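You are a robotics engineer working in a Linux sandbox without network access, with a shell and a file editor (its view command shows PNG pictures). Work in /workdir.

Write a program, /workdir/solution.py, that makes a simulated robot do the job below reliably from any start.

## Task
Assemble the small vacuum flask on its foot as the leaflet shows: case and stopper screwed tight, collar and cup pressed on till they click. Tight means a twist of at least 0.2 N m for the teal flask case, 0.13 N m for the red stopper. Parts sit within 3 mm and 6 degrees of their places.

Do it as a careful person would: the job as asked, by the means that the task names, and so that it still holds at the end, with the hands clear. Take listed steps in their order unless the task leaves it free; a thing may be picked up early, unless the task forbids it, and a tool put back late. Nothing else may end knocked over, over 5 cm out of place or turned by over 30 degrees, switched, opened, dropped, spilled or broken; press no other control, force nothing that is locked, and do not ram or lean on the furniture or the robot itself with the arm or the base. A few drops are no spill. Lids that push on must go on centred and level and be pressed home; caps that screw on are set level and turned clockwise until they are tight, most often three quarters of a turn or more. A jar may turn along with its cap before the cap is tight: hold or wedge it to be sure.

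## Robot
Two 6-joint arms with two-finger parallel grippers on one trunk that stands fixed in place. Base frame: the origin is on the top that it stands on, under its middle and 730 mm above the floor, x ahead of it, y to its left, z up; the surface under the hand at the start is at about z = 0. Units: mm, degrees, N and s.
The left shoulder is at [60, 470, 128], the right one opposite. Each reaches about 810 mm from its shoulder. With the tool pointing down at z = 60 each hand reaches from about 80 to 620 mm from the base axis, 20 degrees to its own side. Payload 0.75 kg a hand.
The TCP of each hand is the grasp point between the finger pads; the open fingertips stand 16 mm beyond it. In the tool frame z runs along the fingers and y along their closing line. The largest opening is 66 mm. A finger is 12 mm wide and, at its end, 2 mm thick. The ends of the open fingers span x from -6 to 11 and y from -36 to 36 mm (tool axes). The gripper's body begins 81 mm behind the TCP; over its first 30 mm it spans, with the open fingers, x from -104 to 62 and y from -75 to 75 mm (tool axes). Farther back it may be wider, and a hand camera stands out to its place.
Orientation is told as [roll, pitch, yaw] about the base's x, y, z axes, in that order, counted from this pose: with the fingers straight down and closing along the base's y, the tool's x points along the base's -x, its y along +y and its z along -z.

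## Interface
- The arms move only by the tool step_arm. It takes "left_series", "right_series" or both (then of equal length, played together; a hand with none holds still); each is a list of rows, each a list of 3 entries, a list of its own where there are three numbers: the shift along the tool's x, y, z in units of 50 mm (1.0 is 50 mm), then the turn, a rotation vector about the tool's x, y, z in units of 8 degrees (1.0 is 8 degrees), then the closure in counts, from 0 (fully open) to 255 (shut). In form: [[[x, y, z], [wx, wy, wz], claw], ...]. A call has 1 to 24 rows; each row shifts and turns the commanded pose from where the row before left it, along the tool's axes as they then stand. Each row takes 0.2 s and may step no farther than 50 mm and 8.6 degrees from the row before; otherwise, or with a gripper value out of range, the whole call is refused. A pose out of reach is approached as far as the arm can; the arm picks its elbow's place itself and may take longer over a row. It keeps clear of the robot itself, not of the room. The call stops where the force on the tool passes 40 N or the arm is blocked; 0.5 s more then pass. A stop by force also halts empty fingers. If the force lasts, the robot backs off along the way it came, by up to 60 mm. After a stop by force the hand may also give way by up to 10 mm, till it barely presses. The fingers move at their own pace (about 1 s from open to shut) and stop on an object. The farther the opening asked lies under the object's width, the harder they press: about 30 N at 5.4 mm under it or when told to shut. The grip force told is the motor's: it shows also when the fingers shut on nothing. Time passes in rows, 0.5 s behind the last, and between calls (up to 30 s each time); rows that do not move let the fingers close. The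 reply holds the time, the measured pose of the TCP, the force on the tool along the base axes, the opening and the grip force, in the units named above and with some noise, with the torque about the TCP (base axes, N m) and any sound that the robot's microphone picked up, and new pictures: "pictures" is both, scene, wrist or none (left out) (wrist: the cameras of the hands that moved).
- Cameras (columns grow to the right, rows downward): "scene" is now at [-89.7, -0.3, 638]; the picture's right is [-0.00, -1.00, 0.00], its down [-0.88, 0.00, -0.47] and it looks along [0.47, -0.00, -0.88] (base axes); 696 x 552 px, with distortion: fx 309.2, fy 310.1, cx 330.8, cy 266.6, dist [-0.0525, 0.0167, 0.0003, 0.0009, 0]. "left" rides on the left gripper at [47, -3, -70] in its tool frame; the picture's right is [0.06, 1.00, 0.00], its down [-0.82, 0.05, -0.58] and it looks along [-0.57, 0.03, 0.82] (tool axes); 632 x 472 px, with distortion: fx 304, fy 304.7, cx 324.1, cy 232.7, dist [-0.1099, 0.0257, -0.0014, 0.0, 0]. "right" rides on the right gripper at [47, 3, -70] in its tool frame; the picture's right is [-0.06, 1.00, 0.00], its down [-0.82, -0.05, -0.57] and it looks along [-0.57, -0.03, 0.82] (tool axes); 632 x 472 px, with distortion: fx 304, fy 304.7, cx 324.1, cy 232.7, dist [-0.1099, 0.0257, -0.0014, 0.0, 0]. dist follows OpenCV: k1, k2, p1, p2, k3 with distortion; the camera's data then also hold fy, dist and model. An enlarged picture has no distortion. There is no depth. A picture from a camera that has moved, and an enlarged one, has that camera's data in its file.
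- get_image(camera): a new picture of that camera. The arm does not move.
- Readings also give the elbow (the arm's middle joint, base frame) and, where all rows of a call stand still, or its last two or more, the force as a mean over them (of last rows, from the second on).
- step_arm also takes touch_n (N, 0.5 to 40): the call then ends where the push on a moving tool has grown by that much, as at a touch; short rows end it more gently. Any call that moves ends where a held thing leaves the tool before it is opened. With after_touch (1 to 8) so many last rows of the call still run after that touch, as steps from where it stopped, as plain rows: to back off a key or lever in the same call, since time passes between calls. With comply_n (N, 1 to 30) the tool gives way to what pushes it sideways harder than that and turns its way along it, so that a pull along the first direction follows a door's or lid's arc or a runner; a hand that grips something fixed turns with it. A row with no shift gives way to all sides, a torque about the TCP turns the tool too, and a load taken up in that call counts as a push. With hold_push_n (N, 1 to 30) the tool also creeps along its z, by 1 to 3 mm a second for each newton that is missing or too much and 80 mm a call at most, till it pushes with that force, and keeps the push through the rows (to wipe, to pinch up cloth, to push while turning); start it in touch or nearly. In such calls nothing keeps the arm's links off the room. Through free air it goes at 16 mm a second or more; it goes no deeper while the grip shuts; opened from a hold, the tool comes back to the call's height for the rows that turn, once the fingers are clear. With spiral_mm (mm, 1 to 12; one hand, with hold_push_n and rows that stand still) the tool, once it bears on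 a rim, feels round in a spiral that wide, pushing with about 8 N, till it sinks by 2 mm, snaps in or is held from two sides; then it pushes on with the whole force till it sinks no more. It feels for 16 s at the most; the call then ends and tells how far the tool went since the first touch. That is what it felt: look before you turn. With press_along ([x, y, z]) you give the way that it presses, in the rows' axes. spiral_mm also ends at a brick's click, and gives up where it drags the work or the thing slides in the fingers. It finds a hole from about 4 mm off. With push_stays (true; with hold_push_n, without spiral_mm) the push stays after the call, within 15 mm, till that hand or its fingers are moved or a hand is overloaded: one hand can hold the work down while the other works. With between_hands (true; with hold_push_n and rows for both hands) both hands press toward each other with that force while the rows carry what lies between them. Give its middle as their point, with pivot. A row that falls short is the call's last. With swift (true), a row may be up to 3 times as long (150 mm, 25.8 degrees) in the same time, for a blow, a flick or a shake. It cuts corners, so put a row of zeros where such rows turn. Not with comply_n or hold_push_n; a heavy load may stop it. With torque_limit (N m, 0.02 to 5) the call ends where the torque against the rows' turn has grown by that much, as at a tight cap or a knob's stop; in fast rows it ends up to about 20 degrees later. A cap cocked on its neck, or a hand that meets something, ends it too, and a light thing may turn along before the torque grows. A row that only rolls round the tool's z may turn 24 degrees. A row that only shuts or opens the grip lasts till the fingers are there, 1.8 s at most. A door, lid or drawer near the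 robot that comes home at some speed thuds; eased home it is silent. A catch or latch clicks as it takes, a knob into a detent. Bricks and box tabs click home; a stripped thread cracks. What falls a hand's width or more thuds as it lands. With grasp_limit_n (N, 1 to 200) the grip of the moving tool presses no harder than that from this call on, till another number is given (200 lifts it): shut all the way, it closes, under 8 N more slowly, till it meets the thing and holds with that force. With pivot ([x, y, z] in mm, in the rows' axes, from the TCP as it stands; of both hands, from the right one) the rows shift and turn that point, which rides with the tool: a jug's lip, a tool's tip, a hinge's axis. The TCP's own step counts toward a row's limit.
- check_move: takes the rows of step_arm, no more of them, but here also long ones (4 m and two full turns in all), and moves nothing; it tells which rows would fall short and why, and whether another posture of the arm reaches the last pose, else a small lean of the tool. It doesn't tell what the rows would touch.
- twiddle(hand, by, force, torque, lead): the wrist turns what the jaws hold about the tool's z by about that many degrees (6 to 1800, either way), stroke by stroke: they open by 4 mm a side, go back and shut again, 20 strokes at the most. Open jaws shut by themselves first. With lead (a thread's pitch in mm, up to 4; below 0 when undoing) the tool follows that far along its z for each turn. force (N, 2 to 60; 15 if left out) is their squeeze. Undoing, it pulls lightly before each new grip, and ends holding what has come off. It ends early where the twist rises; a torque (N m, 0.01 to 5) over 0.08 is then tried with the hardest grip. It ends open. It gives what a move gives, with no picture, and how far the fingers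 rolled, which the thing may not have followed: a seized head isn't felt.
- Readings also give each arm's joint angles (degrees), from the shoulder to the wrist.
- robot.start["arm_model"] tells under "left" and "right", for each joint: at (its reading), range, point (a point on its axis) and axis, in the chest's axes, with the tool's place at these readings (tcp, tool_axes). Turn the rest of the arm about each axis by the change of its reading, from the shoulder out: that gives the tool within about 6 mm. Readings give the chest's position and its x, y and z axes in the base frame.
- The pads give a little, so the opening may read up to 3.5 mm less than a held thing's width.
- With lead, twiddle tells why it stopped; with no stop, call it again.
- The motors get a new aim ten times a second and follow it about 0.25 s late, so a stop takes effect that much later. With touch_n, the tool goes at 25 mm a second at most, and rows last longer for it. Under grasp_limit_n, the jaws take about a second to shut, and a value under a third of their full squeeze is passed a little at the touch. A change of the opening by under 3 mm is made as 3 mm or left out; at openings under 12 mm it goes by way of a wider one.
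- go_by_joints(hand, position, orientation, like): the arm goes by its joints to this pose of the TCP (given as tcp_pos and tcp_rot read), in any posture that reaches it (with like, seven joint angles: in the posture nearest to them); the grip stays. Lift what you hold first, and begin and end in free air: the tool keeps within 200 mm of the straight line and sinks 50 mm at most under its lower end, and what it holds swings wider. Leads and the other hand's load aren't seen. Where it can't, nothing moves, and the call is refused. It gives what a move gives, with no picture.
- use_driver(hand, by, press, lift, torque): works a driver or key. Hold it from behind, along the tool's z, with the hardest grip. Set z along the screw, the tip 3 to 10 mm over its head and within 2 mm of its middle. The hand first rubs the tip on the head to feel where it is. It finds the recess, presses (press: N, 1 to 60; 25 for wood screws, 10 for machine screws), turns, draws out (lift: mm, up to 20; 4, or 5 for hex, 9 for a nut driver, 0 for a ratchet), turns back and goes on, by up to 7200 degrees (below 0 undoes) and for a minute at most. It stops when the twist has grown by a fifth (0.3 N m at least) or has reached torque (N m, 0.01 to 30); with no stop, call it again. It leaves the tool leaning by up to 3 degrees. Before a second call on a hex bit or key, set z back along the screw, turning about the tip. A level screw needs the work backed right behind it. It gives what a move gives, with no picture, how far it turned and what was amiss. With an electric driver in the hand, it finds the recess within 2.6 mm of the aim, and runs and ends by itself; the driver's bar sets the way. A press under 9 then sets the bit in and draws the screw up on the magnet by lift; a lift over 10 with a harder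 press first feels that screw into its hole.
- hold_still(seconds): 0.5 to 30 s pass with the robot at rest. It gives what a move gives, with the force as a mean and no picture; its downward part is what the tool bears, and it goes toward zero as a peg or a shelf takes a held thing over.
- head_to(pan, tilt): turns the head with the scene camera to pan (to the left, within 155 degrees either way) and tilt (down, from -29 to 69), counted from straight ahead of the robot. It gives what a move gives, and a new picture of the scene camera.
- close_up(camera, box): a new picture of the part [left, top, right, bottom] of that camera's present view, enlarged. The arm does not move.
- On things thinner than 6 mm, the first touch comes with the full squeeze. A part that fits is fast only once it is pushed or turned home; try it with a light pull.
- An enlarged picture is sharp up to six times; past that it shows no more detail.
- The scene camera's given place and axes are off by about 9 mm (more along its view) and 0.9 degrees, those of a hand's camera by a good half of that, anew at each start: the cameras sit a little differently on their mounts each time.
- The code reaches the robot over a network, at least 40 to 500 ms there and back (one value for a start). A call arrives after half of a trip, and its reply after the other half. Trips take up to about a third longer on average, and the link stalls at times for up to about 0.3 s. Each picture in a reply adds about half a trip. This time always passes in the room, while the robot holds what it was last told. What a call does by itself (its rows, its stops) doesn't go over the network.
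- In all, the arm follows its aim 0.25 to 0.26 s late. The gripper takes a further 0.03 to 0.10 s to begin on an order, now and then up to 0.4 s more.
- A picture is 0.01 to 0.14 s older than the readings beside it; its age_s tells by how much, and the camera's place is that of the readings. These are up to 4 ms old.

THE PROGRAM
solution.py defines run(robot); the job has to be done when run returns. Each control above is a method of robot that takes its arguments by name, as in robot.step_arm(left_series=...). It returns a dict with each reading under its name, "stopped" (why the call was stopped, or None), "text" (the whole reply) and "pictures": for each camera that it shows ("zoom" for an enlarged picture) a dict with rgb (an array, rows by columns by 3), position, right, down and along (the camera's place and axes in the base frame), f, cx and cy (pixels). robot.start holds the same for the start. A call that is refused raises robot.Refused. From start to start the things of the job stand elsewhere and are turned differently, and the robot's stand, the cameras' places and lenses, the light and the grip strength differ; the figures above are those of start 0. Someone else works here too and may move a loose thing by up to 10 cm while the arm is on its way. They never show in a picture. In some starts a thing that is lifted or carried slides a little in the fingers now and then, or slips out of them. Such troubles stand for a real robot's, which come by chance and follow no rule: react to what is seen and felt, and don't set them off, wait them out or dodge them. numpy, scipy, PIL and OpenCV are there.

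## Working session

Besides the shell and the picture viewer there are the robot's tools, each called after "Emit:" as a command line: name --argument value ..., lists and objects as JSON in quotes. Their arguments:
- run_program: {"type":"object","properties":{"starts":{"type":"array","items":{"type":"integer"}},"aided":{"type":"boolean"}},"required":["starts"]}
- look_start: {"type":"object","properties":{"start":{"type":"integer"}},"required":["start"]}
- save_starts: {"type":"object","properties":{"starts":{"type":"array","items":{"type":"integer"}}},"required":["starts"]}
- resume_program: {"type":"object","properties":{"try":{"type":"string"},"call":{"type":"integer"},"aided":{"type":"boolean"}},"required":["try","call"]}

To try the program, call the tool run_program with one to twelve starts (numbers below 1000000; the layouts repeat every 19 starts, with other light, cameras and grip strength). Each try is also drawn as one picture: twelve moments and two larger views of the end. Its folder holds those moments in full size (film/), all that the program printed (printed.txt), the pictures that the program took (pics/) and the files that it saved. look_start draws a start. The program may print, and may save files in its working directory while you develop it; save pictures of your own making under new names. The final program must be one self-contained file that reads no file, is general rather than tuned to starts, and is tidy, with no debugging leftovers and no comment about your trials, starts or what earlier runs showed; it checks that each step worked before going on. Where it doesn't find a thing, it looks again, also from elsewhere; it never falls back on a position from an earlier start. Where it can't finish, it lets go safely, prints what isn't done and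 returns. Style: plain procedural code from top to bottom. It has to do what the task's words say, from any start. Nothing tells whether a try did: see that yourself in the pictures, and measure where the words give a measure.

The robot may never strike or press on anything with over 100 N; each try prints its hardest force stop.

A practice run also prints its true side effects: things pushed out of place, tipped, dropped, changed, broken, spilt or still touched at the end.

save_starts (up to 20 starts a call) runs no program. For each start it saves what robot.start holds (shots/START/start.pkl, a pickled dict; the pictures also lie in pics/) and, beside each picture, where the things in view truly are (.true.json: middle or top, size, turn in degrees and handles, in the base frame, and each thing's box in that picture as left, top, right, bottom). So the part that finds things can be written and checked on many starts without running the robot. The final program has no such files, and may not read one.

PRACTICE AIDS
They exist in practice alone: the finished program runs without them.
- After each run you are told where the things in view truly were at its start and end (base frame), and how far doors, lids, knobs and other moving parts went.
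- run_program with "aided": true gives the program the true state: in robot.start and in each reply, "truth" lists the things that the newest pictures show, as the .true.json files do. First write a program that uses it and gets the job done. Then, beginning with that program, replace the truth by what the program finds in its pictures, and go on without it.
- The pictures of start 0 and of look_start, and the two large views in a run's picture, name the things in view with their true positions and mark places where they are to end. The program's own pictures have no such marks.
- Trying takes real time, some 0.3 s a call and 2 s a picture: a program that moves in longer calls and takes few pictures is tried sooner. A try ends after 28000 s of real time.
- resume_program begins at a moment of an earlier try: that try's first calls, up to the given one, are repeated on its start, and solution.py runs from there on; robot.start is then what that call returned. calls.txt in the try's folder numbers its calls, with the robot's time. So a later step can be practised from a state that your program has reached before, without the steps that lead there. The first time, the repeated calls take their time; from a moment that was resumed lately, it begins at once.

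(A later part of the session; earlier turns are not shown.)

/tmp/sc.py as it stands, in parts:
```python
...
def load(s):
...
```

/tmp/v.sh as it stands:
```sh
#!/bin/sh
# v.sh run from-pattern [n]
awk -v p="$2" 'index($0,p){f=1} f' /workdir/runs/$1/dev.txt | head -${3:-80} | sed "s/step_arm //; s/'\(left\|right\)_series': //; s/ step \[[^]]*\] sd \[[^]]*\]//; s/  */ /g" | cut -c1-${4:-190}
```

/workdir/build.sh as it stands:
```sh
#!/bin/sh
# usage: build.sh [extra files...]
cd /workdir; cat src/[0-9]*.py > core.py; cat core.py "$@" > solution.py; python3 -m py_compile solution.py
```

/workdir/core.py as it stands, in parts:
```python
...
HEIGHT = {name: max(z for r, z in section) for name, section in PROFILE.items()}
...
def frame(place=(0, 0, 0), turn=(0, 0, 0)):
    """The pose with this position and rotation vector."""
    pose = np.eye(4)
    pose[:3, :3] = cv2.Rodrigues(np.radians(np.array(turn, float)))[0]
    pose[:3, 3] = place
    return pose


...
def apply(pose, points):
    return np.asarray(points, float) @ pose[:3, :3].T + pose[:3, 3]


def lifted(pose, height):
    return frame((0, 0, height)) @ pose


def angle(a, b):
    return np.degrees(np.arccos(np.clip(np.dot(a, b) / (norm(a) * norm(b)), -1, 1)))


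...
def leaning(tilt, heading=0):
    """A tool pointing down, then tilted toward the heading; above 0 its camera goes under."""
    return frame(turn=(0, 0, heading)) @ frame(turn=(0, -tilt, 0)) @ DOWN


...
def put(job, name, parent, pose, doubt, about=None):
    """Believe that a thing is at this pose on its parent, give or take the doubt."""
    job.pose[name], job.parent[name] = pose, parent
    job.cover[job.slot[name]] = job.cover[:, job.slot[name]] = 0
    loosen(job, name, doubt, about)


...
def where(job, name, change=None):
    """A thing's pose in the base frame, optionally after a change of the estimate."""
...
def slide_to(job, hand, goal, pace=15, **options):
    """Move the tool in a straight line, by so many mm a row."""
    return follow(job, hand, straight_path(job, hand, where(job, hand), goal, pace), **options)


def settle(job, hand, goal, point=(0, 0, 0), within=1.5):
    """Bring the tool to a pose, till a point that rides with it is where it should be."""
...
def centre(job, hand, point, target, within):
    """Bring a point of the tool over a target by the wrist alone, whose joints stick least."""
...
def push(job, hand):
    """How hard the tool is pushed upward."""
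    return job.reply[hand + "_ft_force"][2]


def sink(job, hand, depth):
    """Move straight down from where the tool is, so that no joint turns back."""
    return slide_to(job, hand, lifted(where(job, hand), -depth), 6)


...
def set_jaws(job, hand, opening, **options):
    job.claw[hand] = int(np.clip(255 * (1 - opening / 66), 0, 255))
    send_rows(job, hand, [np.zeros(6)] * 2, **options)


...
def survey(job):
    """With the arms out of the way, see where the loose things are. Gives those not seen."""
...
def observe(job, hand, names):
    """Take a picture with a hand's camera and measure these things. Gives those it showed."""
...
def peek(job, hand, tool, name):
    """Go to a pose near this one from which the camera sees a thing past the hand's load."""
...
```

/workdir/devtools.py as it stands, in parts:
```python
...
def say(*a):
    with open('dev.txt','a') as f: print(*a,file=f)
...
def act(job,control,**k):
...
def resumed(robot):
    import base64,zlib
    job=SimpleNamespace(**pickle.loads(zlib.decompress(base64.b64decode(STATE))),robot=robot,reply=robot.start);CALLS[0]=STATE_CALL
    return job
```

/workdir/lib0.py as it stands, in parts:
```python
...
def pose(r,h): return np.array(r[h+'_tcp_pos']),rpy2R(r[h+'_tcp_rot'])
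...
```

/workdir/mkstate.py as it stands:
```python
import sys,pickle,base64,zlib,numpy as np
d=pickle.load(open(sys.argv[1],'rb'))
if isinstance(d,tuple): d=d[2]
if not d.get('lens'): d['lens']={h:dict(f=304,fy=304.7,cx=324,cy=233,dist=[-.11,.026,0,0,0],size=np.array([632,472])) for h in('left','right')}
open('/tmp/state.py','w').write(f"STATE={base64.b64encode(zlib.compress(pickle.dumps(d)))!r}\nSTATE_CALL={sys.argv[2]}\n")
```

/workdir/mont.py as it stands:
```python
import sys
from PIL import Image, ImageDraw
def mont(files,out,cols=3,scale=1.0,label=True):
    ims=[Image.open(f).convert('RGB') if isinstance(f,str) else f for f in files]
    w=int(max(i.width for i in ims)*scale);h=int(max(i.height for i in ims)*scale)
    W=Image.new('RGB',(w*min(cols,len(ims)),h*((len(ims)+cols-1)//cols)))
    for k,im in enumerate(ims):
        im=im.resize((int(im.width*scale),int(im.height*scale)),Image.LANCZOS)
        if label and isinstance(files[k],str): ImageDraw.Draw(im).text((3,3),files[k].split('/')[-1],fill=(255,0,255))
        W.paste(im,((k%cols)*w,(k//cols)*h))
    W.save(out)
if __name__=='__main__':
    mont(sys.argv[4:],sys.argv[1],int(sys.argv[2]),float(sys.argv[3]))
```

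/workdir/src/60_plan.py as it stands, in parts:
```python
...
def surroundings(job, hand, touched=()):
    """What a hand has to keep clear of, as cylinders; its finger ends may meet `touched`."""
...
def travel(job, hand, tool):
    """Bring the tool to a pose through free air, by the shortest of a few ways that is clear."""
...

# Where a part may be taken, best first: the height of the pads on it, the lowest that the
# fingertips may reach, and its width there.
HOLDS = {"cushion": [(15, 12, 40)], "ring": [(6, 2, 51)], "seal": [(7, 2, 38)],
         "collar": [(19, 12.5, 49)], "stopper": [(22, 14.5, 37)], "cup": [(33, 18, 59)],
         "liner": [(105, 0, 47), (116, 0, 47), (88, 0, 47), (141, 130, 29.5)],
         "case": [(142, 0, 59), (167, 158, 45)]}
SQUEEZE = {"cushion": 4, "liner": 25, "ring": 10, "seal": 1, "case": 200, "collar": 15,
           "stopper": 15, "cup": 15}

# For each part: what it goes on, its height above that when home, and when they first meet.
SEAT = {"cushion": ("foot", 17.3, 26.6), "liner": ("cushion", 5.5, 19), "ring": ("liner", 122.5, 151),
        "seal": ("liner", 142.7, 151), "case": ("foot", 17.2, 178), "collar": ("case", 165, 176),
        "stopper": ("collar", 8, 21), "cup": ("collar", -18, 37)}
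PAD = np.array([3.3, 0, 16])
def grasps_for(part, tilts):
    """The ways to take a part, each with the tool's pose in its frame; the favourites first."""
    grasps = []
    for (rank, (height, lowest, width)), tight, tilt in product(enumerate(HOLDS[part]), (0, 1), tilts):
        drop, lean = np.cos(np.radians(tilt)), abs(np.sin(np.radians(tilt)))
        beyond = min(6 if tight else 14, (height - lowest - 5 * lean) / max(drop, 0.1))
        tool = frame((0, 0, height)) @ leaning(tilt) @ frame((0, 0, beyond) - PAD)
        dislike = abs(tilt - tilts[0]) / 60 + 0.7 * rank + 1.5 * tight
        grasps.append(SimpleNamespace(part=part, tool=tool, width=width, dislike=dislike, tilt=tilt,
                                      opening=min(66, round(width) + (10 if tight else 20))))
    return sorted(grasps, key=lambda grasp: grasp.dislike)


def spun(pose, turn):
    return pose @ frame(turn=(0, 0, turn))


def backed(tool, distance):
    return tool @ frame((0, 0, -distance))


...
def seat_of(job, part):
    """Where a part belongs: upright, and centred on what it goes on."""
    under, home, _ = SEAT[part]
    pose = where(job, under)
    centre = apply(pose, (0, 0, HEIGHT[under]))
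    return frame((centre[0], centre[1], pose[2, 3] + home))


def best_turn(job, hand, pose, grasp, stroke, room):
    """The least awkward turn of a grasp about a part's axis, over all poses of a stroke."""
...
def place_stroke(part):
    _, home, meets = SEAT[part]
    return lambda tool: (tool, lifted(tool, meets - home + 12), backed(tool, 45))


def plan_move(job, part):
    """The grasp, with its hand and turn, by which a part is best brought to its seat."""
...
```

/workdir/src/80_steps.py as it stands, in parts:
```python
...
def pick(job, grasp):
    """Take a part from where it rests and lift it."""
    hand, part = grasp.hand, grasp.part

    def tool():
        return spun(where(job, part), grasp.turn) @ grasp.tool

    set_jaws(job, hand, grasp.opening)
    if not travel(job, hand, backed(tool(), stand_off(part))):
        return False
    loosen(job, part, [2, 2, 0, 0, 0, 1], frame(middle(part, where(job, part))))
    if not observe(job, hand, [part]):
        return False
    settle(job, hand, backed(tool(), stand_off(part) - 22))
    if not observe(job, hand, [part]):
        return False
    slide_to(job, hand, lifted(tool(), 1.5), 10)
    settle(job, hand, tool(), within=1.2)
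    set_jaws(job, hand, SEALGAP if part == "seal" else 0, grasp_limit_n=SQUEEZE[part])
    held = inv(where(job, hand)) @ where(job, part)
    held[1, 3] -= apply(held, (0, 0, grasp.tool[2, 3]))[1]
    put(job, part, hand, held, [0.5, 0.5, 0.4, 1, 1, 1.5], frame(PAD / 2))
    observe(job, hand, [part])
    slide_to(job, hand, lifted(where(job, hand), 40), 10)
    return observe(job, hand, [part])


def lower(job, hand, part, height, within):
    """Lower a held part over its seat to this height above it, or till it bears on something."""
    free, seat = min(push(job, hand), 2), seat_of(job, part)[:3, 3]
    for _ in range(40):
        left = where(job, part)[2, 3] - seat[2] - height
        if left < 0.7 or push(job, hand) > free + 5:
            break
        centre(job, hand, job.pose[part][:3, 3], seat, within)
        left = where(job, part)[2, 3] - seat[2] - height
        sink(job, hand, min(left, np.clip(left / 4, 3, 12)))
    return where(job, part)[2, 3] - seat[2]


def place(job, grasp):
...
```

View /tmp/a.png

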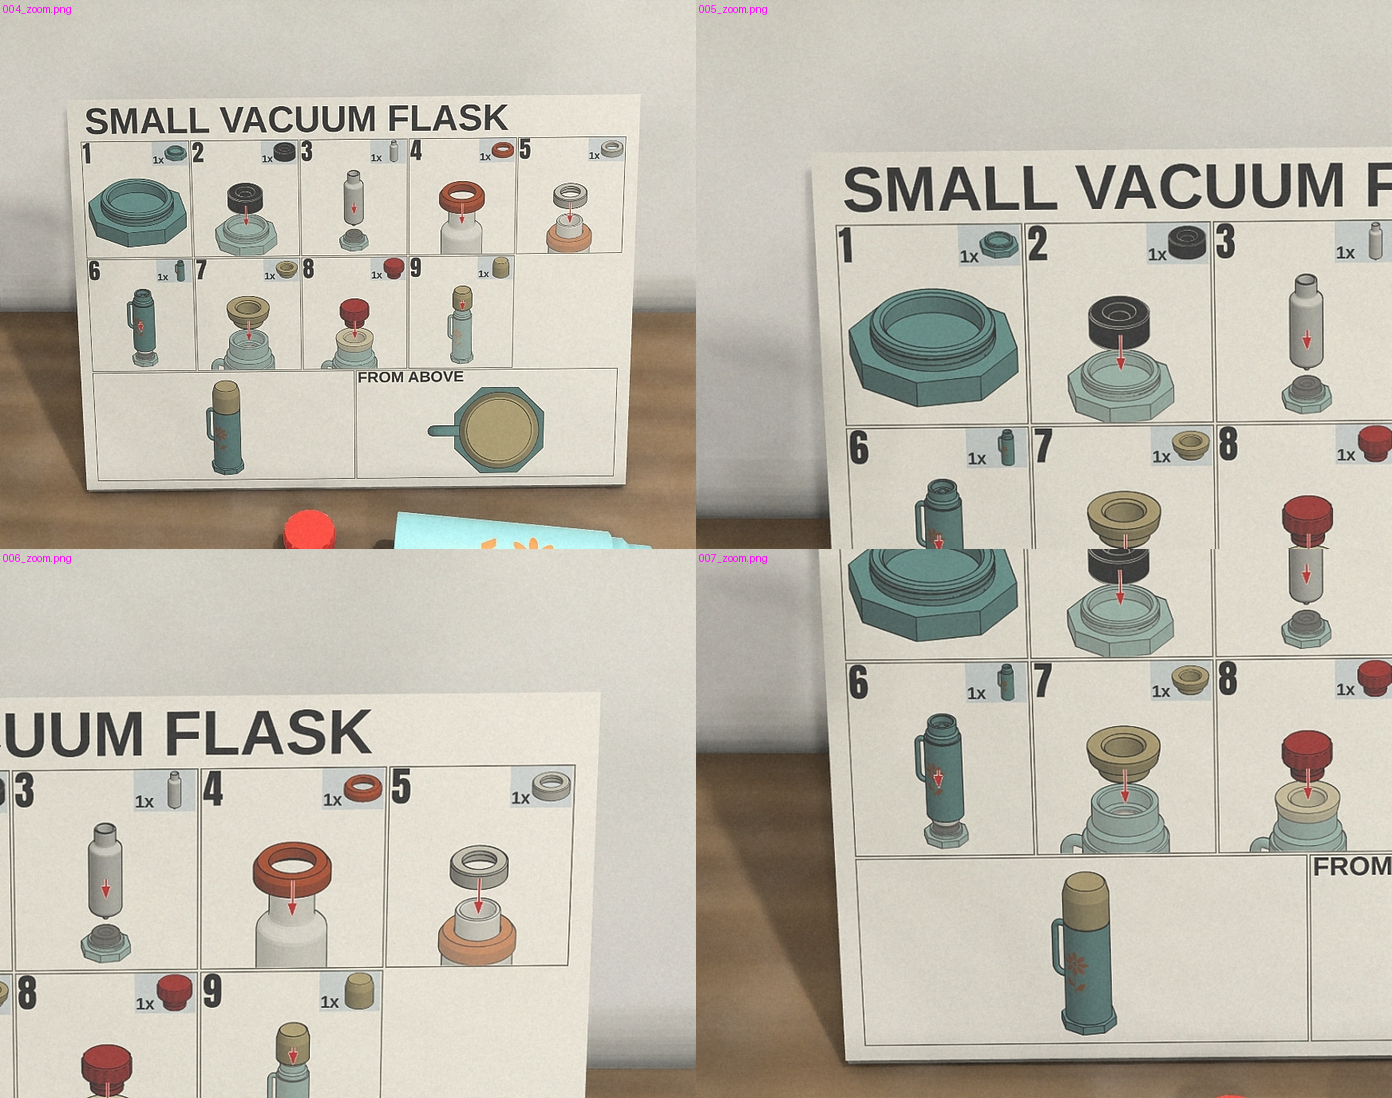

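```bash
cd /workdir && python3 - <<'E'
import re
p='src/60_plan.py';s=open(p).read()
old=s[s.index('# Where a part may be taken'):s.index('# For each part: what it goes on')]
new='''# Where a part may be taken, best first: the height of the pads on it, the lowest that the
# fingertips may reach, the width between the pads, and how far beside the axis they close.
# The seal would squash, so it is taken by its wall.
HOLDS = {"cushion": [(15, 12, 40, 0)], "ring": [(6, 2, 51, 0)],
         "seal": [(9.5, 3.5, 9, 14.5), (9.5, 3.5, 9, -14.5)],
         "collar": [(19, 12.5, 49, 0)], "stopper": [(22, 14.5, 37, 0)], "cup": [(33, 18, 59, 0)],
         "liner": [(105, 0, 47, 0), (116, 0, 47, 0), (88, 0, 47, 0), (141, 130, 29.5, 0)],
         "case": [(142, 0, 59, 0), (167, 158, 45, 0)]}
SQUEEZE = {"cushion": 4, "liner": 25, "ring": 10, "seal": 10, "case": 200, "collar": 15,
           "stopper": 15, "cup": 15}

'''
s=s.replace(old,new)
old=s[s.index('    for (rank, (height, lowest, width))'):s.index('    return sorted(grasps')]
new='''    for (rank, hold), tight, tilt in product(enumerate(HOLDS[part]), (0, 1), tilts):
        height, lowest, width, beside = hold
        drop, lean = np.cos(np.radians(tilt)), abs(np.sin(np.radians(tilt)))
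        beyond = min(6 if tight else 14, (height - lowest - 5 * lean) / max(drop, 0.1))
        tool = frame((0, beside, height)) @ leaning(tilt) @ frame((0, 0, beyond) - PAD)
        dislike = abs(tilt - tilts[0]) / 60 + 0.7 * rank + 1.5 * tight
        grasps.append(SimpleNamespace(part=part, tool=tool, width=width, dislike=dislike, tilt=tilt,
                                      opening=min(66, round(width) + (10 if tight else 18))))
'''
s=s.replace(old,new)
open(p,'w').write(s)
p='src/80_steps.py';s=open(p).read()
s=s.replace('''SEALGAP if part == "seal" else 0''','0')
s=s.replace('''    held = inv(where(job, hand)) @ where(job, part)
    held[1, 3] -= apply(held, (0, 0, grasp.tool[2, 3]))[1]
''','''    held = inv(where(job, hand)) @ spun(where(job, part), grasp.turn)
    held[1, 3] -= apply(held, grasp.tool[:3, 3])[1]
''')
open(p,'w').write(s)
E
cat > /tmp/p3.py <<'E'
def run(robot):
    job=resumed(robot)
    part='seal'
    grasp=plan_move(job,part)
    if pick(job,grasp) and place(job,grasp): job.done.append(part)
    survey(job)
    act(job,'head_to',pan=0,tilt=63)
E
ls runs/019_start5/state* runs/019_start0/state*; grep -n "plan_move seal" -B3 runs/019_start0/dev.txt | cut -c1-150
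python3 mkstate.py runs/019_start5/state186.pkl 186 && ./build.sh devtools.py /tmp/state.py /tmp/p3.py
```

```text
runs/019_start0/state009.pkl
runs/019_start0/state026.pkl
runs/019_start0/state043.pkl
runs/019_start0/state047.pkl
runs/019_start0/state060.pkl
runs/019_start0/state079.pkl
runs/019_start0/state084.pkl
runs/019_start0/state100.pkl
runs/019_start0/state120.pkl
runs/019_start0/state125.pkl
runs/019_start0/state137.pkl
runs/019_start0/state162.pkl
runs/019_start0/state167.pkl
runs/019_start0/state179.pkl
runs/019_start0/state199.pkl
runs/019_start0/state204.pkl
runs/019_start5/state009.pkl
runs/019_start5/state025.pkl
runs/019_start5/state043.pkl
runs/019_start5/state047.pkl
runs/019_start5/state063.pkl
runs/019_start5/state087.pkl
runs/019_start5/state092.pkl
runs/019_start5/state107.pkl
runs/019_start5/state137.pkl
runs/019_start5/state142.pkl
runs/019_start5/state155.pkl
runs/019_start5/state181.pkl
runs/019_start5/state186.pkl
runs/019_start5/state207.pkl
213-> survey
214-  #163 299.1s step_arm l {'left_series': 16} at [250.2 470.3 277.3] F [2.4, -0.7, 1.5] open 65.6 grip 0.1  
215-< survey [] cpu 0.3
216:> plan_move seal
```

Emit:
resume_program --try "019_start5" --call 186 --aided true

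```text
start 5: the program ran to its end; ended at 410 s after 70 calls; force stops 0; side effects: none; picture: runs/021_start5/film.png
truly, at the start (base frame, mm): black liner cushion middle [256.0, 46.0, 10.0], turned 38.0 degrees; silvered glass liner middle [442.0, -144.0, 24.0], turned -32.0 degrees; orange shoulder ring middle [193.0, -39.0, 7.0], turned 72.0 degrees; white mouth seal middle [465.0, 63.0, 6.0], turned 116.0 degrees; teal flask case middle [387.0, -471.0, 24.0], turned 74.0 degrees; cream pouring collar middle [156.0, -300.0, 11.0], turned -68.0 degrees; red stopper middle [399.0, -2.0, 15.0], turned -15.0 degrees; cream cup middle [322.0, -206.0, 29.0], turned 7.0 degrees; flask foot middle [300.0, -70.0, 16.0], turned -90.0 degrees; flask leaflet middle [623.0, -55.0, 133.0], turned -90.0 degrees
truly, at the end (base frame, mm): black liner cushion middle [300.0, -70.0, 27.0], turned 36.0 degrees; silvered glass liner middle [300.0, -69.0, 99.0], turned -130.0 degrees; orange shoulder ring middle [300.0, -70.0, 152.0], turned 93.0 degrees; white mouth seal middle [299.0, -69.0, 172.0], turned 79.0 degrees; teal flask case middle [387.0, -471.0, 24.0], turned 74.0 degrees; cream pouring collar middle [156.0, -300.0, 11.0], turned -68.0 degrees; red stopper middle [399.0, -2.0, 15.0], turned -15.0 degrees; cream cup middle [322.0, -206.0, 29.0], turned 7.0 degrees; burnt flower die middle [270.0, 540.0, 16.0], turned -90.0 degrees; silver foil guide middle [310.0, 720.0, 40.0], turned -90.0 degrees; new flower die middle [310.0, 720.0, 32.0], turned -90.0 degrees; black die frame middle [310.0, 720.0, 29.0], turned -90.0 degrees
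```

```bash
cd /workdir && /tmp/v.sh 021_start5 "> plan_move" 100; ls runs/021_start5/*.jpg
```

```text
> plan_move seal
< plan_move {'part': 'seal', 'width': 9, 'dislike': 0.16666666666666666, 'tilt': 20, 'opening': 27, 'hand': 'left', 'turn': 320, 'cost': np.float64(1.1305555069653903)} cpu 0.1
> pick
 #187 322.3s l {2} at [250.4 470.7 277.2] F [2.3, 0.4, 0.9] open 27.3 grip 0.1 
 #188 326.7s l {18} at [470.5 77.8 61.2] F [-2.8, 2.6, 0.0] open 27.3 grip 0.1 
 001@189 left seal share 0.67 n 303 surprise 1.5 est-true [ 3.78 -2.37 0.14] tilt 0.1/0
 #190 329.2s l {2} at [472.6 75. 40.7] F [-0.3, -0.5, 2.0] open 27.3 grip 0.1 
 #191 330.2s l {1} at [472. 75.7 38.5] F [1.1, -2.2, -0.2] open 27.3 grip 0.0 
 #192 331.2s l {1} at [471.7 77.3 37.9] F [1.5, -1.7, -1.2] open 27.3 grip 0.1 
 #193 332.2s l {1} at [471.8 77.7 38.1] F [0.8, -1.4, -1.8] open 27.3 grip 0.0 
 #194 333.2s l {1} at [472.3 76.8 38.9] F [0.6, -1.8, -1.7] open 27.3 grip 0.2 
 #195 334.2s l {1} at [472.5 76.6 39.8] F [1.8, -1.7, -1.2] open 27.3 grip 0.1 
 002@196 left seal share 0.67 n 236 surprise 0.9 est-true [ 3.94 -2.48 -0.18] tilt 0.0/0
 #197 336.8s l {2} at [479.9 69.3 31.3] F [-2.8, 2.8, -0.1] open 27.3 grip 0.1 
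 #198 338.0s l {2} at [477.2 71.5 20.8] F [-0.8, 0.6, 0.1] open 27.3 grip 0.1 
 #199 340.4s l {2, 'grasp_limit_n': 10} at [476.5 72.6 18.5] F [-1.6, 0.4, 4.2] open 8.8 grip 17.6 
 003@200 left seal share 0.90 n 142 surprise 4.0 est-true [ 3.65 -2.65 -0.16] tilt 1.2/2
 #201 343.6s l {5} at [478.4 71.7 55.8] F [0.2, -0.5, -1.7] open 8.6 grip 18.4 
 004@202 left seal share 0.90 n 143 surprise 1.2 est-true [ 3.6 -2.99 0.03] tilt 1.5/2
< pick ['seal'] cpu 0.8
> place
 #203 348.9s l {13} at [287.6 -66.8 241.8] F [-2.0, 4.5, -2.6] open 8.6 grip 17.5 
 005@204 left seal share 0.82 n 144 surprise 0.9 est-true [ 2.32 -0.28 1.86] tilt 0.6/1
 006@204 left foot share 0.83 n 77 surprise 1.0 est-true [ 2.95 -2.31 -3.55] tilt 0.2/0
 007@204 left liner share 0.69 n 172 surprise 1.0 est-true [ 2.87 -3.1 -0.5 ] tilt 0.5/0
 008@204 left ring share 0.85 n 226 surprise 1.0 est-true [ 2.25 -1.48 2.12] tilt 0.9/1
 #205 352.3s l {2} at seat+[-2. -1.1 22.1] 0.7deg F [-0.2, -1.3, 1.8] open 8.6 grip 17.7 
 #206 353.3s l {1} at seat+[ 1.5 -0.4 16.2] 0.5deg F [3.4, -7.0, 2.1] open 8.6 grip 17.4 
 #207 354.3s l {1} at seat+[ 1.7 0.6 20.5] 0.2deg F [0.2, -0.2, -2.3] open 8.6 grip 17.9 
> lower left seal 13.300000000000011 1.2
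 #208 355.4s l {1} at seat+[-0.5 -0.1 22.3] 0.5deg F [2.4, -7.2, 2.2] open 8.6 grip 17.8 
 #209 356.4s l {1} at seat+[-0.7 -0.7 19.9] 0.5deg F [3.9, -7.4, 1.6] open 8.6 grip 18.0 
 #210 357.5s l {1} at seat+[-0.7 -0.5 16. ] 0.5deg F [3.0, -7.0, 1.7] open 8.6 grip 17.9 
 #211 358.6s l {1} at seat+[-0.6 -1. 13.1] 0.5deg F [3.2, -6.6, 1.2] open 8.6 grip 18.0 
< lower 13.136313553352295 cpu 0.0
 009@212 left seal share 0.80 n 145 surprise 0.7 est-true [ 2.77 -1.13 1.93] tilt 0.6/2
 010@212 left foot share 0.81 n 79 surprise 1.1 est-true [ 2.86 -2.83 -3.44] tilt 0.1/0
 011@212 left liner share 0.93 n 83 surprise 1.1 est-true [ 2.54 -2.63 0.99] tilt 0.5/0
 012@212 left ring share 0.88 n 191 surprise 0.8 est-true [ 2.38 -1.67 1.82] tilt 0.9/1
> lower left seal 9.800000000000011 0.8
 #213 361.3s l {1} at seat+[-0.8 -0.4 11.5] 0.5deg F [2.2, -5.7, 0.8] open 8.6 grip 17.6 
 #214 362.3s l {1} at seat+[-0.7 -0.1 11.8] 0.4deg F [2.7, -4.5, 0.8] open 8.6 grip 17.8 
 #215 363.4s l {1} at seat+[-0.8 0.7 8.7] 0.4deg F [3.2, -5.9, 2.9] open 8.6 grip 17.7 
< lower 8.707404922287793 cpu 0.0
 #216 364.4s l {1} at seat+[ 1. -0.6 9.4] 0.3deg F [3.2, -5.3, 1.1] open 8.6 grip 17.4 
 #217 365.4s l {1} at seat+[0.1 0.5 8.8] 0.2deg F [2.2, -6.0, 1.3] open 8.6 grip 18.0 
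> lower left seal 0.5 1.2
 #218 366.4s l {1} at seat+[-0. 0.4 5.5] 0.2deg F [2.8, -7.2, 1.5] open 8.6 grip 18.0 
 #219 367.4s l {1} at seat+[-0.2 0.9 5.3] 0.3deg F [2.3, -5.6, 1.8] open 8.6 grip 17.8 
 #220 368.4s l {1} at seat+[-0.2 0.8 5.2] 0.5deg F [2.3, -6.1, 3.6] open 8.6 grip 17.5 
 #221 369.4s l {1} at seat+[0.1 0.4 5. ] 0.8deg F [2.2, -5.8, 4.3] open 8.6 grip 17.5 
 #222 370.4s l {1} at seat+[-0.2 0.8 4.9] 1.0deg F [3.3, -6.5, 5.2] open 8.6 grip 17.8 
 #223 371.5s l {1} at seat+[-0.2 0.7 4.9] 1.3deg F [3.6, -5.1, 5.4] open 8.6 grip 17.5 
 #224 372.5s l {1} at seat+[-0.5 0.6 4.8] 1.8deg F [2.4, -5.4, 5.7] open 8.6 grip 17.6 
 #225 373.5s l {1} at seat+[-0.7 0.9 4.9] 1.8deg F [3.1, -5.8, 4.7] open 8.6 grip 17.9 
 #226 374.5s l {1} at seat+[-0.8 0.3 4.8] 2.4deg F [3.6, -4.9, 5.3] open 8.6 grip 17.7 
 #227 375.5s l {1} at seat+[-1. 0.7 4.8] 2.6deg F [3.3, -5.6, 4.5] open 8.6 grip 18.2 
 #228 376.6s l {1} at seat+[-0.7 -0. 4.8] 2.8deg F [2.3, -4.9, 5.3] open 8.6 grip 17.6 
 #229 377.6s l {1} at seat+[-0.8 0.3 4.6] 3.2deg F [2.7, -5.1, 6.3] open 8.6 grip 17.5 
 #230 378.7s l {1} at seat+[-0.8 0.4 4.5] 3.6deg F [3.1, -5.0, 5.8] open 8.6 grip 17.8 
 #231 379.7s l {1} at seat+[-0.6 0.7 4.7] 3.9deg F [1.5, -5.6, 4.7] open 8.6 grip 17.5 
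 #232 380.7s l {1} at seat+[-0.8 1. 4.7] 4.3deg F [3.2, -5.0, 5.0] open 8.6 grip 17.9 
 #233 381.7s l {1} at seat+[-0.8 1. 4.8] 4.3deg F [0.5, 0.8, -0.4] open 8.6 grip 17.6 
 #234 382.7s l {1} at seat+[ 0.3 -0.8 5.2] 4.9deg F [1.6, -4.3, 1.1] open 8.6 grip 17.9 
 #235 383.7s l {1} at seat+[ 0.3 -0.8 5.3] 4.9deg F [0.9, -1.8, 0.3] open 8.6 grip 17.5 
 #236 384.9s l {1} at seat+[ 0.5 -1.5 4.5] 5.3deg F [2.7, -4.6, 4.6] open 8.6 grip 17.8 
 #237 385.9s l {1} at seat+[0.9 0.6 4.2] 5.3deg F [1.3, -4.5, 4.3] open 8.6 grip 17.6 
 #238 387.0s l {1} at seat+[0.7 0.8 4.3] 5.5deg F [2.3, -5.0, 4.9] open 8.6 grip 17.7 
 #239 388.0s l {1} at seat+[0.9 0.5 4.4] 5.7deg F [2.5, -4.5, 3.2] open 8.6 grip 18.0 
 #240 389.0s l {1} at seat+[1. 0.3 4.2] 6.0deg F [1.6, -4.8, 5.2] open 8.6 grip 17.7 
 #241 390.0s l {1} at seat+[1. 0.2 4.1] 6.4deg F [2.6, -4.2, 6.1] open 8.6 grip 18.2 
 #242 391.0s l {1} at seat+[0.9 0.5 4.1] 6.9deg F [2.4, -4.5, 5.6] open 8.6 grip 17.8 
 #243 392.0s l {1} at seat+[ 1.1 -0.1 4. ] 7.5deg F [2.0, -3.8, 5.9] open 8.6 grip 18.1 
 #244 393.0s l {1} at seat+[ 1.7 -1.8 3.9] 8.1deg F [2.5, -4.2, 6.2] open 8.6 grip 17.5 
 #245 394.1s l {1} at seat+[-0.1 -0.9 4. ] 7.9deg F [1.3, -3.4, 5.4] open 8.6 grip 17.9 
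 #246 395.1s l {1} at seat+[-0.8 -0.7 4. ] 8.0deg F [1.8, -4.3, 7.4] open 8.6 grip 17.5 
< lower 3.9923957890408417 cpu 0.2
down 3.9923957890408417 [-0.85 -0.71 3.99] 8.018488565301983
 013@247 left seal share 0.89 n 142 surprise 1.1 est-true [ 1.8 -1.54 2.24] tilt 8.2/10
 014@247 left foot share 0.97 n 36 surprise 1.9 est-true [ 2.49 -3.56 -1.47] tilt 0.1/0
 #248 398.1s l {2} at [313.2 -63.9 189.1] F [0.4, 0.0, 0.5] open 27.6 grip 0.1 
 #249 399.9s l {5} at [305.4 -45.8 227.3] F [-0.1, -1.0, -1.6] open 27.6 grip 0.1 
 015@250 left foot share 0.92 n 53 surprise 1.5 est-true [ 3.1 -2.8 -3.01] tilt 0.1/0
 016@250 left seal share 0.47 n 271 surprise 2.9 est-true [ 2.36 -1.69 0.97] tilt 5.2/0
< place False cpu 2.1
> survey
 #251 406.4s l {21} at [253.2 470.8 278.1] F [2.3, 0.4, 0.8] open 27.6 grip 0.0 
< survey [] cpu 0.4
 #256 409.8s head_to r {'pan': 0, 'tilt': 63} at [ 245.8 -470.4 279.6] F [-0.6, 0.7, 0.5] open 65.8 grip 0.1 
runs/021_start5/m001_seal.jpg
runs/021_start5/m002_seal.jpg
runs/021_start5/m003_seal.jpg
runs/021_start5/m004_seal.jpg
runs/021_start5/m005_seal.jpg
runs/021_start5/m006_foot.jpg
runs/021_start5/m007_liner.jpg
runs/021_start5/m008_ring.jpg
runs/021_start5/m009_seal.jpg
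runs/021_start5/m010_foot.jpg
runs/021_start5/m011_liner.jpg
runs/021_start5/m012_ring.jpg
runs/021_start5/m013_seal.jpg
runs/021_start5/m014_foot.jpg
runs/021_start5/m015_foot.jpg
runs/021_start5/m016_seal.jpg
```

```bash
cd /workdir && python3 - <<'E'
p='src/80_steps.py';s=open(p).read()
old=s[s.index('def lower('):]
new='''def height_left(job, part):
    return where(job, part)[2, 3] - seat_of(job, part)[2, 3]


def lower(job, hand, part, height, within):
    """Lower a held part over its seat to this height above it, or till it bears on something."""
    stalls = 0
    for _ in range(30):
        if height_left(job, part) < height + 0.7 or stalls == 2 or push(job, hand) > 9:
            break
        if not stalls:
            centre(job, hand, job.pose[part][:3, 3], seat_of(job, part)[:3, 3], within)
        before = height_left(job, part)
        sink(job, hand, np.clip((before - height) / 4, np.clip(before - height, 1.5, 3), 12))
        stalls = stalls + 1 if before - height_left(job, part) < 1 and push(job, hand) > 3 else 0
    return height_left(job, part)


def place(job, grasp):
    hand, part = grasp.hand, grasp.part
    under, home, meets = SEAT[part]
    room = surroundings(job, hand, ["foot", *job.done])
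    room.load, room.opening = room.load[:0], grasp.opening
    _, turn = best_turn(job, hand, seat_of(job, part), inv(job.pose[part]), place_stroke(part), room)
    if turn is None:
        return False

    def tool(height=0):
        return lifted(spun(seat_of(job, part), turn) @ inv(job.pose[part]), height)

    above = meets - home
    stack = ["foot", *job.done[-2:]]
    peek(job, hand, tool(above + 5), (["foot"] + job.done)[-1] if part == "case" else under)
    observe(job, hand, [part, *stack])
    tip = job.pose[part][:3, 3]
    travel(job, hand, tool(above + 20))
    settle(job, hand, tool(above + 13), tip, 2.5)
    lower(job, hand, part, above + 5, 1.2)
    observe(job, hand, [part, *stack])
    lower(job, hand, part, above + 1.5, 0.8)
    centre(job, hand, job.pose[part][:3, 3], seat_of(job, part)[:3, 3], 0.5 if HEIGHT[part] < 100 else 1)
    if part == "case":
        lower(job, hand, part, 110, 1.5)
        observe(job, hand, [part, "foot"])
        slide_to(job, hand, tool(25), 8)
        observe(job, hand, [part, "foot"])
    left = lower(job, hand, part, 0.5, 1.2)
    say('down',left,(where(job,part)-seat_of(job,part))[:3,3],angle(where(job,part)[:3,2],(0,0,1)))
    observe(job, hand, [part, "foot"])
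    put(job, part, None, where(job, part), [1, 1, 1, 1.5, 1.5, 0.1])
    set_jaws(job, hand, grasp.opening)
    slide_to(job, hand, backed(where(job, hand), 45), 10)
    return part in observe(job, hand, ["foot", part])


'''
s=s.replace(old,new)
open(p,'w').write(s)
p='src/60_plan.py';s=open(p).read()
s=s.replace('"seal": ("liner", 142.7, 151)','"seal": ("liner", 143, 151)')
open(p,'w').write(s)
E
cat > /tmp/p3.py <<'E'
def run(robot):
    job=resumed(robot)
    part='seal'
    grasp=plan_move(job,part)
    pick(job,grasp) and place(job,grasp)
    job.done.append(part)
    put(job,part,None,seat_of(job,part),[.5,.5,.5,1,1,.1])
    survey(job)
    part='case'
    grasp=plan_move(job,part)
    pick(job,grasp) and place(job,grasp)
    job.done.append(part)
    survey(job)
    act(job,'head_to',pan=0,tilt=63)
E
./build.sh devtools.py /tmp/state.py /tmp/p3.py
```

```text
(no output)
```

Emit:
resume_program --try "019_start5" --call 186 --aided true

```text
start 5: the program ran to its end; ended at 472 s after 106 calls; force stops 0; side effects: none; picture: runs/022_start5/film.png
truly, at the start (base frame, mm): black liner cushion middle [256.0, 46.0, 10.0], turned 38.0 degrees; silvered glass liner middle [442.0, -144.0, 24.0], turned -32.0 degrees; orange shoulder ring middle [193.0, -39.0, 7.0], turned 72.0 degrees; white mouth seal middle [465.0, 63.0, 6.0], turned 116.0 degrees; teal flask case middle [387.0, -471.0, 24.0], turned 74.0 degrees; cream pouring collar middle [156.0, -300.0, 11.0], turned -68.0 degrees; red stopper middle [399.0, -2.0, 15.0], turned -15.0 degrees; cream cup middle [322.0, -206.0, 29.0], turned 7.0 degrees; flask foot middle [300.0, -70.0, 16.0], turned -90.0 degrees; flask leaflet middle [623.0, -55.0, 133.0], turned -90.0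 degrees
truly, at the end (base frame, mm): black liner cushion middle [301.0, -69.0, 27.0], turned 37.0 degrees; silvered glass liner middle [268.0, -157.0, 32.0], turned 132.0 degrees; orange shoulder ring middle [245.0, -217.0, 24.0], turned -159.0 degrees; white mouth seal middle [237.0, -235.0, 16.0], turned -137.0 degrees; teal flask case middle [399.0, -415.0, 24.0], turned 65.0 degrees; cream pouring collar middle [156.0, -300.0, 11.0], turned -68.0 degrees; red stopper middle [399.0, -2.0, 15.0], turned -15.0 degrees; cream cup middle [322.0, -206.0, 29.0], turned 7.0 degrees; burnt flower die middle [270.0, 540.0, 16.0], turned -90.0 degrees; silver foil guide middle [310.0, 720.0, 40.0], turned -90.0 degrees; new flower die middle [310.0, 720.0, 32.0], turned -90.0 degrees; black die frame middle [310.0, 720.0, 29.0], turned -90.0 degrees
```

```bash
cd /workdir && /tmp/v.sh 022_start5 "> lower left seal 0.5" 130
```

```text
> lower left seal 0.5 1.2
 #219 366.1s l {1} at seat+[-0.4 -0.2 5.8] 0.4deg F [2.5, -5.9, 1.5] open 8.1 grip 19.6 
 #220 367.1s l {1} at seat+[-0.7 0.4 2.1] 0.5deg F [2.7, -6.4, 2.4] open 8.1 grip 19.7 
 #221 368.1s l {1} at seat+[-0.6 0.4 2.1] 0.9deg F [2.2, -5.8, 3.1] open 8.1 grip 19.1 
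 #222 369.1s l {1} at seat+[-0.6 0.4 2.1] 1.0deg F [3.3, -6.5, 3.5] open 8.1 grip 19.4 
< lower 2.14919633475958 cpu 0.0
down 2.14919633475958 [-0.59 0.43 2.15] 0.9788354043168631
 013@223 left seal share 0.78 n 152 surprise 0.3 est-true [ 2.44 -1.43 2.04] tilt 1.0/1
 014@223 left foot share 0.87 n 79 surprise 1.1 est-true [ 2.68 -3.08 -2.81] tilt 0.0/0
 #224 372.2s l {2} at [313.3 -63.6 187.6] F [2.6, -5.1, 2.5] open 27.0 grip 0.1 
 #225 374.0s l {5} at [306. -50. 227.1] F [0.8, -0.5, -1.6] open 27.0 grip 0.1 
 015@226 left foot share 0.81 n 112 surprise 0.5 est-true [ 2.68 -2.85 -2.9 ] tilt 0.0/0
 016@226 left seal share 0.60 n 260 surprise 0.6 est-true [ 2.09 -0.86 1.95] tilt 0.4/0
< place True cpu 2.0
> survey
 #227 380.3s l {21} at [251.1 470.4 280.3] F [1.2, -0.3, 1.3] open 27.0 grip 0.1 
< survey [] cpu 0.3
> plan_move case
< plan_move {'part': 'case', 'width': 59, 'dislike': 0.0, 'tilt': -70, 'opening': 66, 'hand': 'right', 'turn': 180, 'cost': np.float64(1.770931624721491)} cpu 0.1
> pick
 #232 383.7s r {2} at [ 245.9 -470.4 279.6] F [0.4, 0.5, -1.0] open 65.8 grip 0.1 
 #233 389.1s r {23} at [ 467.8 -488.1 117.7] F [-3.2, 0.8, -0.8] open 65.8 grip 0.1 
 017@234 right case share 0.67 n 430 surprise 0.6 est-true [0.16 5.14 5.25] tilt 89.9/90
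 #235 391.9s r {3} at [ 459. -487.6 94.3] F [4.2, 0.5, 1.1] open 65.8 grip 0.1 
 #236 392.9s r {1} at [ 459.1 -487.3 94.9] F [2.8, -1.1, -1.4] open 65.8 grip 0.1 
 #237 393.9s r {1} at [ 458. -486.6 97. ] F [-0.9, -0.2, -1.6] open 65.8 grip 0.0 
 018@238 right case share 0.70 n 426 surprise 0.6 est-true [0.03 5.34 5.46] tilt 90.0/90
 #239 397.5s r {7} at [ 437.5 -480. 38.2] F [0.0, -0.1, 1.3] open 65.8 grip 0.1 
 #240 398.5s r {1} at [ 437. -480.5 31.4] F [0.9, 0.1, 1.1] open 65.8 grip 0.2 
 #241 399.5s r {1} at [ 436.7 -479.4 31.1] F [0.7, -0.1, 1.1] open 65.8 grip 0.2 
 #242 400.5s r {1} at [ 434.9 -480.2 31.6] F [-1.5, -1.4, -1.0] open 65.8 grip 0.0 
 #243 401.7s r {1} at [ 437.3 -481.3 33. ] F [0.2, -0.2, -1.3] open 65.8 grip 0.1 
 #244 402.8s r {1} at [ 437.9 -479.8 31.4] F [3.8, -1.1, -0.4] open 65.8 grip 0.0 
 #245 403.8s r {1} at [ 435.5 -481.1 31.9] F [-0.3, 0.6, -2.0] open 65.8 grip 0.3 
 #246 405.2s r {2, 'grasp_limit_n': 200} at [ 435.4 -481.3 32.6] F [3.2, 0.0, -0.5] open 57.2 grip 32.3 
 019@247 right case share 0.72 n 390 surprise 1.3 est-true [0.5 4.85 6.05] tilt 90.0/90
 #248 408.4s r {4} at [ 434.3 -480.6 69.9] F [-0.5, -0.6, -2.2] open 57.2 grip 32.7 
 020@249 right case share 0.72 n 389 surprise 0.4 est-true [0.87 5.05 6.21] tilt 90.2/90
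< pick ['case'] cpu 1.4
> place
 #250 412.2s r {24} at [ 445.4 -397.3 105.6] F [2.7, 0.7, -1.0] open 5.7 grip 0.0 stopped in row 6 (right hand): the held thing left the tool; the commanded pose is now the measured one stop
 021@251 right case share 0.11 n 213 surprise 4.4 est-true [23.76 50.91 72.14] tilt 90.9/90
 #252 415.1s go_by_joints r {} at [ 445. -397.9 105.6] F [1.7, -0.8, -0.7] open 0.0 grip 25.3 
 #253 420.9s r {24} at [ 353.2 -108.2 325.9] F [1.5, -0.6, -0.5] open 0.0 grip 24.9 
 #254 423.2s r {7} at seat+[ 0.1 0.2 179.6] 0.3deg F [3.8, 1.8, 1.2] open 0.0 grip 25.0 
 #255 424.2s r {1} at seat+[ 0.4 -1.2 174.2] 0.1deg F [3.2, 2.1, 0.3] open 0.0 grip 24.8 
> lower right case 165.8 1.2
 #256 425.2s r {1} at seat+[ 0.1 -1.3 173.6] 0.1deg F [2.0, 1.6, 0.6] open 0.0 grip 24.4 
 #257 426.3s r {1} at seat+[ 0.2 0.9 175.4] 0.5deg F [2.6, 1.9, 0.3] open 0.0 grip 24.8 
 #258 427.3s r {1} at seat+[ 0.7 1. 172.1] 0.5deg F [3.1, 1.0, 1.0] open 0.0 grip 24.7 
 #259 428.3s r {1} at seat+[ -0.3 0.8 172.1] 0.6deg F [1.3, 1.2, 0.5] open 0.0 grip 25.2 
 #260 429.3s r {1} at seat+[ 0. 0.6 169.5] 0.6deg F [2.6, 0.4, 1.2] open 0.0 grip 25.1 
 #261 430.3s r {1} at seat+[ 0.3 1. 167.3] 0.9deg F [0.6, -0.2, 0.9] open 0.0 grip 24.8 
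 #262 431.3s r {1} at seat+[ 0.5 0.8 165.3] 1.0deg F [0.7, 0.3, 1.3] open 0.0 grip 24.8 
< lower 165.3442721314259 cpu 0.0
 025@263 right case share 0.12 n 122 surprise 0.8 est-true [-96.79 341.45 246.77] tilt 0.9/90
> lower right case 162.3 0.8
 #264 434.0s r {1} at seat+[ 0.3 0.6 164.4] 0.8deg F [0.3, 1.0, 0.8] open 0.0 grip 25.6 
 #265 435.0s r {1} at seat+[ 0.7 0.2 162.1] 1.0deg F [-0.4, -0.3, 1.4] open 0.0 grip 24.9 
< lower 162.14560062217845 cpu 0.0
> lower right case 110 1.5
 #266 436.4s r {3} at seat+[ 0.6 0.1 150.8] 1.3deg F [0.7, -0.8, 0.4] open 0.0 grip 25.1 
 #267 437.6s r {2} at seat+[ 0.1 -0.4 140.1] 1.3deg F [1.0, -0.2, -0.3] open 0.0 grip 24.4 
 #268 438.8s r {2} at seat+[ -0.3 -0.4 130.8] 1.3deg F [-0.1, 0.1, 1.5] open 0.0 grip 24.8 
 #269 439.9s r {1} at seat+[ -0.3 -0.4 123.9] 1.3deg F [0.7, -0.2, 0.4] open 0.0 grip 25.0 
 #270 440.9s r {1} at seat+[ -1.2 -0.6 119.3] 1.3deg F [0.0, 0.1, 2.5] open 0.0 grip 25.3 
 #271 441.9s r {1} at seat+[ -1.6 -0.5 115.1] 1.3deg F [0.4, 0.2, 0.9] open 0.0 grip 24.2 
 #272 442.9s r {1} at seat+[ 0.2 -0.2 114.3] 1.6deg F [0.1, 0.3, 1.8] open 0.0 grip 24.4 
 #273 443.9s r {1} at seat+[ 0.4 -0.6 110.6] 1.7deg F [0.4, -0.3, 0.5] open 0.0 grip 25.4 
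< lower 110.55635840455118 cpu 0.0
 029@274 right case share 0.11 n 122 surprise 1.8 est-true [-97.85 339.78 192.51] tilt 1.6/90
 #275 448.5s r {11} at seat+[ 1.6 2.3 30. ] 0.6deg F [0.4, -0.2, 4.5] open 0.0 grip 24.6 
 031@276 right case share 0.11 n 121 surprise 0.7 est-true [-95.39 343.76 111.55] tilt 0.6/90
> lower right case 0.5 1.2
 #277 451.3s r {1} at seat+[-1.5 1.5 29.3] 0.5deg F [0.3, -0.3, 8.1] open 0.0 grip 25.2 
 #278 452.3s r {1} at seat+[-1.5 1.4 29.2] 0.5deg F [-0.2, -1.4, 11.0] open 0.0 grip 25.3 
 #279 453.3s r {1} at seat+[-0.9 1.5 29.1] 0.4deg F [0.5, -0.6, 12.2] open 0.0 grip 24.6 
 #280 454.3s r {1} at seat+[ 1. 1.4 28.9] 0.2deg F [-1.8, -1.7, 15.0] open 0.0 grip 24.8 
 #281 455.3s r {1} at seat+[-0.3 -0.6 28.8] 0.5deg F [-0.8, -1.6, 14.3] open 0.0 grip 25.1 
 #282 456.6s r {2} at seat+[ 0.9 1. 29. ] 0.4deg F [0.7, 1.2, 14.7] open 0.0 grip 24.9 
< lower 28.96578638121009 cpu 0.0
down 28.96578638121009 [ 0.88 0.96 28.97] 0.3820840737050636
 033@283 right case share 0.15 n 139 surprise 1.6 est-true [-92.81 338.07 111.89] tilt 8.1/90
 #284 460.4s r {2} at [304.1 -76. 183.4] F [0.2, -1.0, 14.1] open 66.0 grip 0.0 
 #285 462.2s r {5} at [ 317.4 -117.6 184.2] F [3.1, 2.0, -0.7] open 66.0 grip 0.0 
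 035@286 right foot share 0.78 n 271 surprise 0.9 est-true [ 2.5 -3.44 -3.2 ] tilt 0.1/0
 036@286 right case share 0.13 n 391 surprise 1.3 est-true [-98.78 344.34 109.71] tilt 1.5/90
< place False cpu 3.6
> survey
 #287 468.1s r {17} at [ 251.1 -470.1 279.5] F [0.9, 0.5, -2.1] open 66.0 grip 0.0 heard: thud
< survey [] cpu 0.3
 #292 471.4s head_to r {'pan': 0, 'tilt': 63} at [ 250.7 -471.2 280.7] F [0.6, 0.0, -0.8] open 66.0 grip 0.1 
```

```bash
cd /workdir && ls runs/022_start5/state*; tail -5 runs/022_start5/calls.txt | cut -c1-200; python3 mont.py /tmp/a.png 3 0.4 runs/022_start5/m017_case.jpg runs/022_start5/m019_case.jpg runs/022_start5/m020_case.jpg runs/022_start5/m021_case.jpg runs/022_start5/m009_seal.jpg runs/022_start5/m016_seal.jpg; python3 - <<'E'
import json,glob
for k in range(19):
    f=glob.glob(f'/workdir/shots/{k}/pics/*scene.true.json')[0]
    t=json.load(open(f)); t=t.get('things',t) if isinstance(t,dict) else t
    print(k,[x['centre'] for x in t if x['name']=='flask foot'],end=' ')
E
```

```text
runs/022_start5/state205.pkl
runs/022_start5/state226.pkl
runs/022_start5/state231.pkl
runs/022_start5/state249.pkl
runs/022_start5/state286.pkl
runs/022_start5/state291.pkl
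288 468.4 s close_up
289 468.9 s close_up
290 469.3 s close_up
291 469.8 s close_up
292 471.4 s head_to
0 [[250.0, 30.0, 16.0]] 1 [[250.0, -20.0, 16.0]] 2 [[200.0, 30.0, 16.0]] 3 [[300.0, 30.0, 16.0]] 4 [[250.0, 80.0, 16.0]] 5 [[300.0, -70.0, 16.0]] 6 [[300.0, 30.0, 16.0]] 7 [[300.0, 30.0, 16.0]] 8 [[300.0, -70.0, 16.0]] 9 [[250.0, -120.0, 16.0]] 10 [[250.0, -70.0, 16.0]] 11 [[300.0, 30.0, 16.0]] 12 [[200.0, 30.0, 16.0]] 13 [[300.0, -20.0, 16.0]] 14 [[250.0, 80.0, 16.0]] 15 [[300.0, 30.0, 16.0]] 16 [[250.0, 80.0, 16.0]] 17 [[250.0, -20.0, 16.0]] 18 [[300.0, 30.0, 16.0]] 
```

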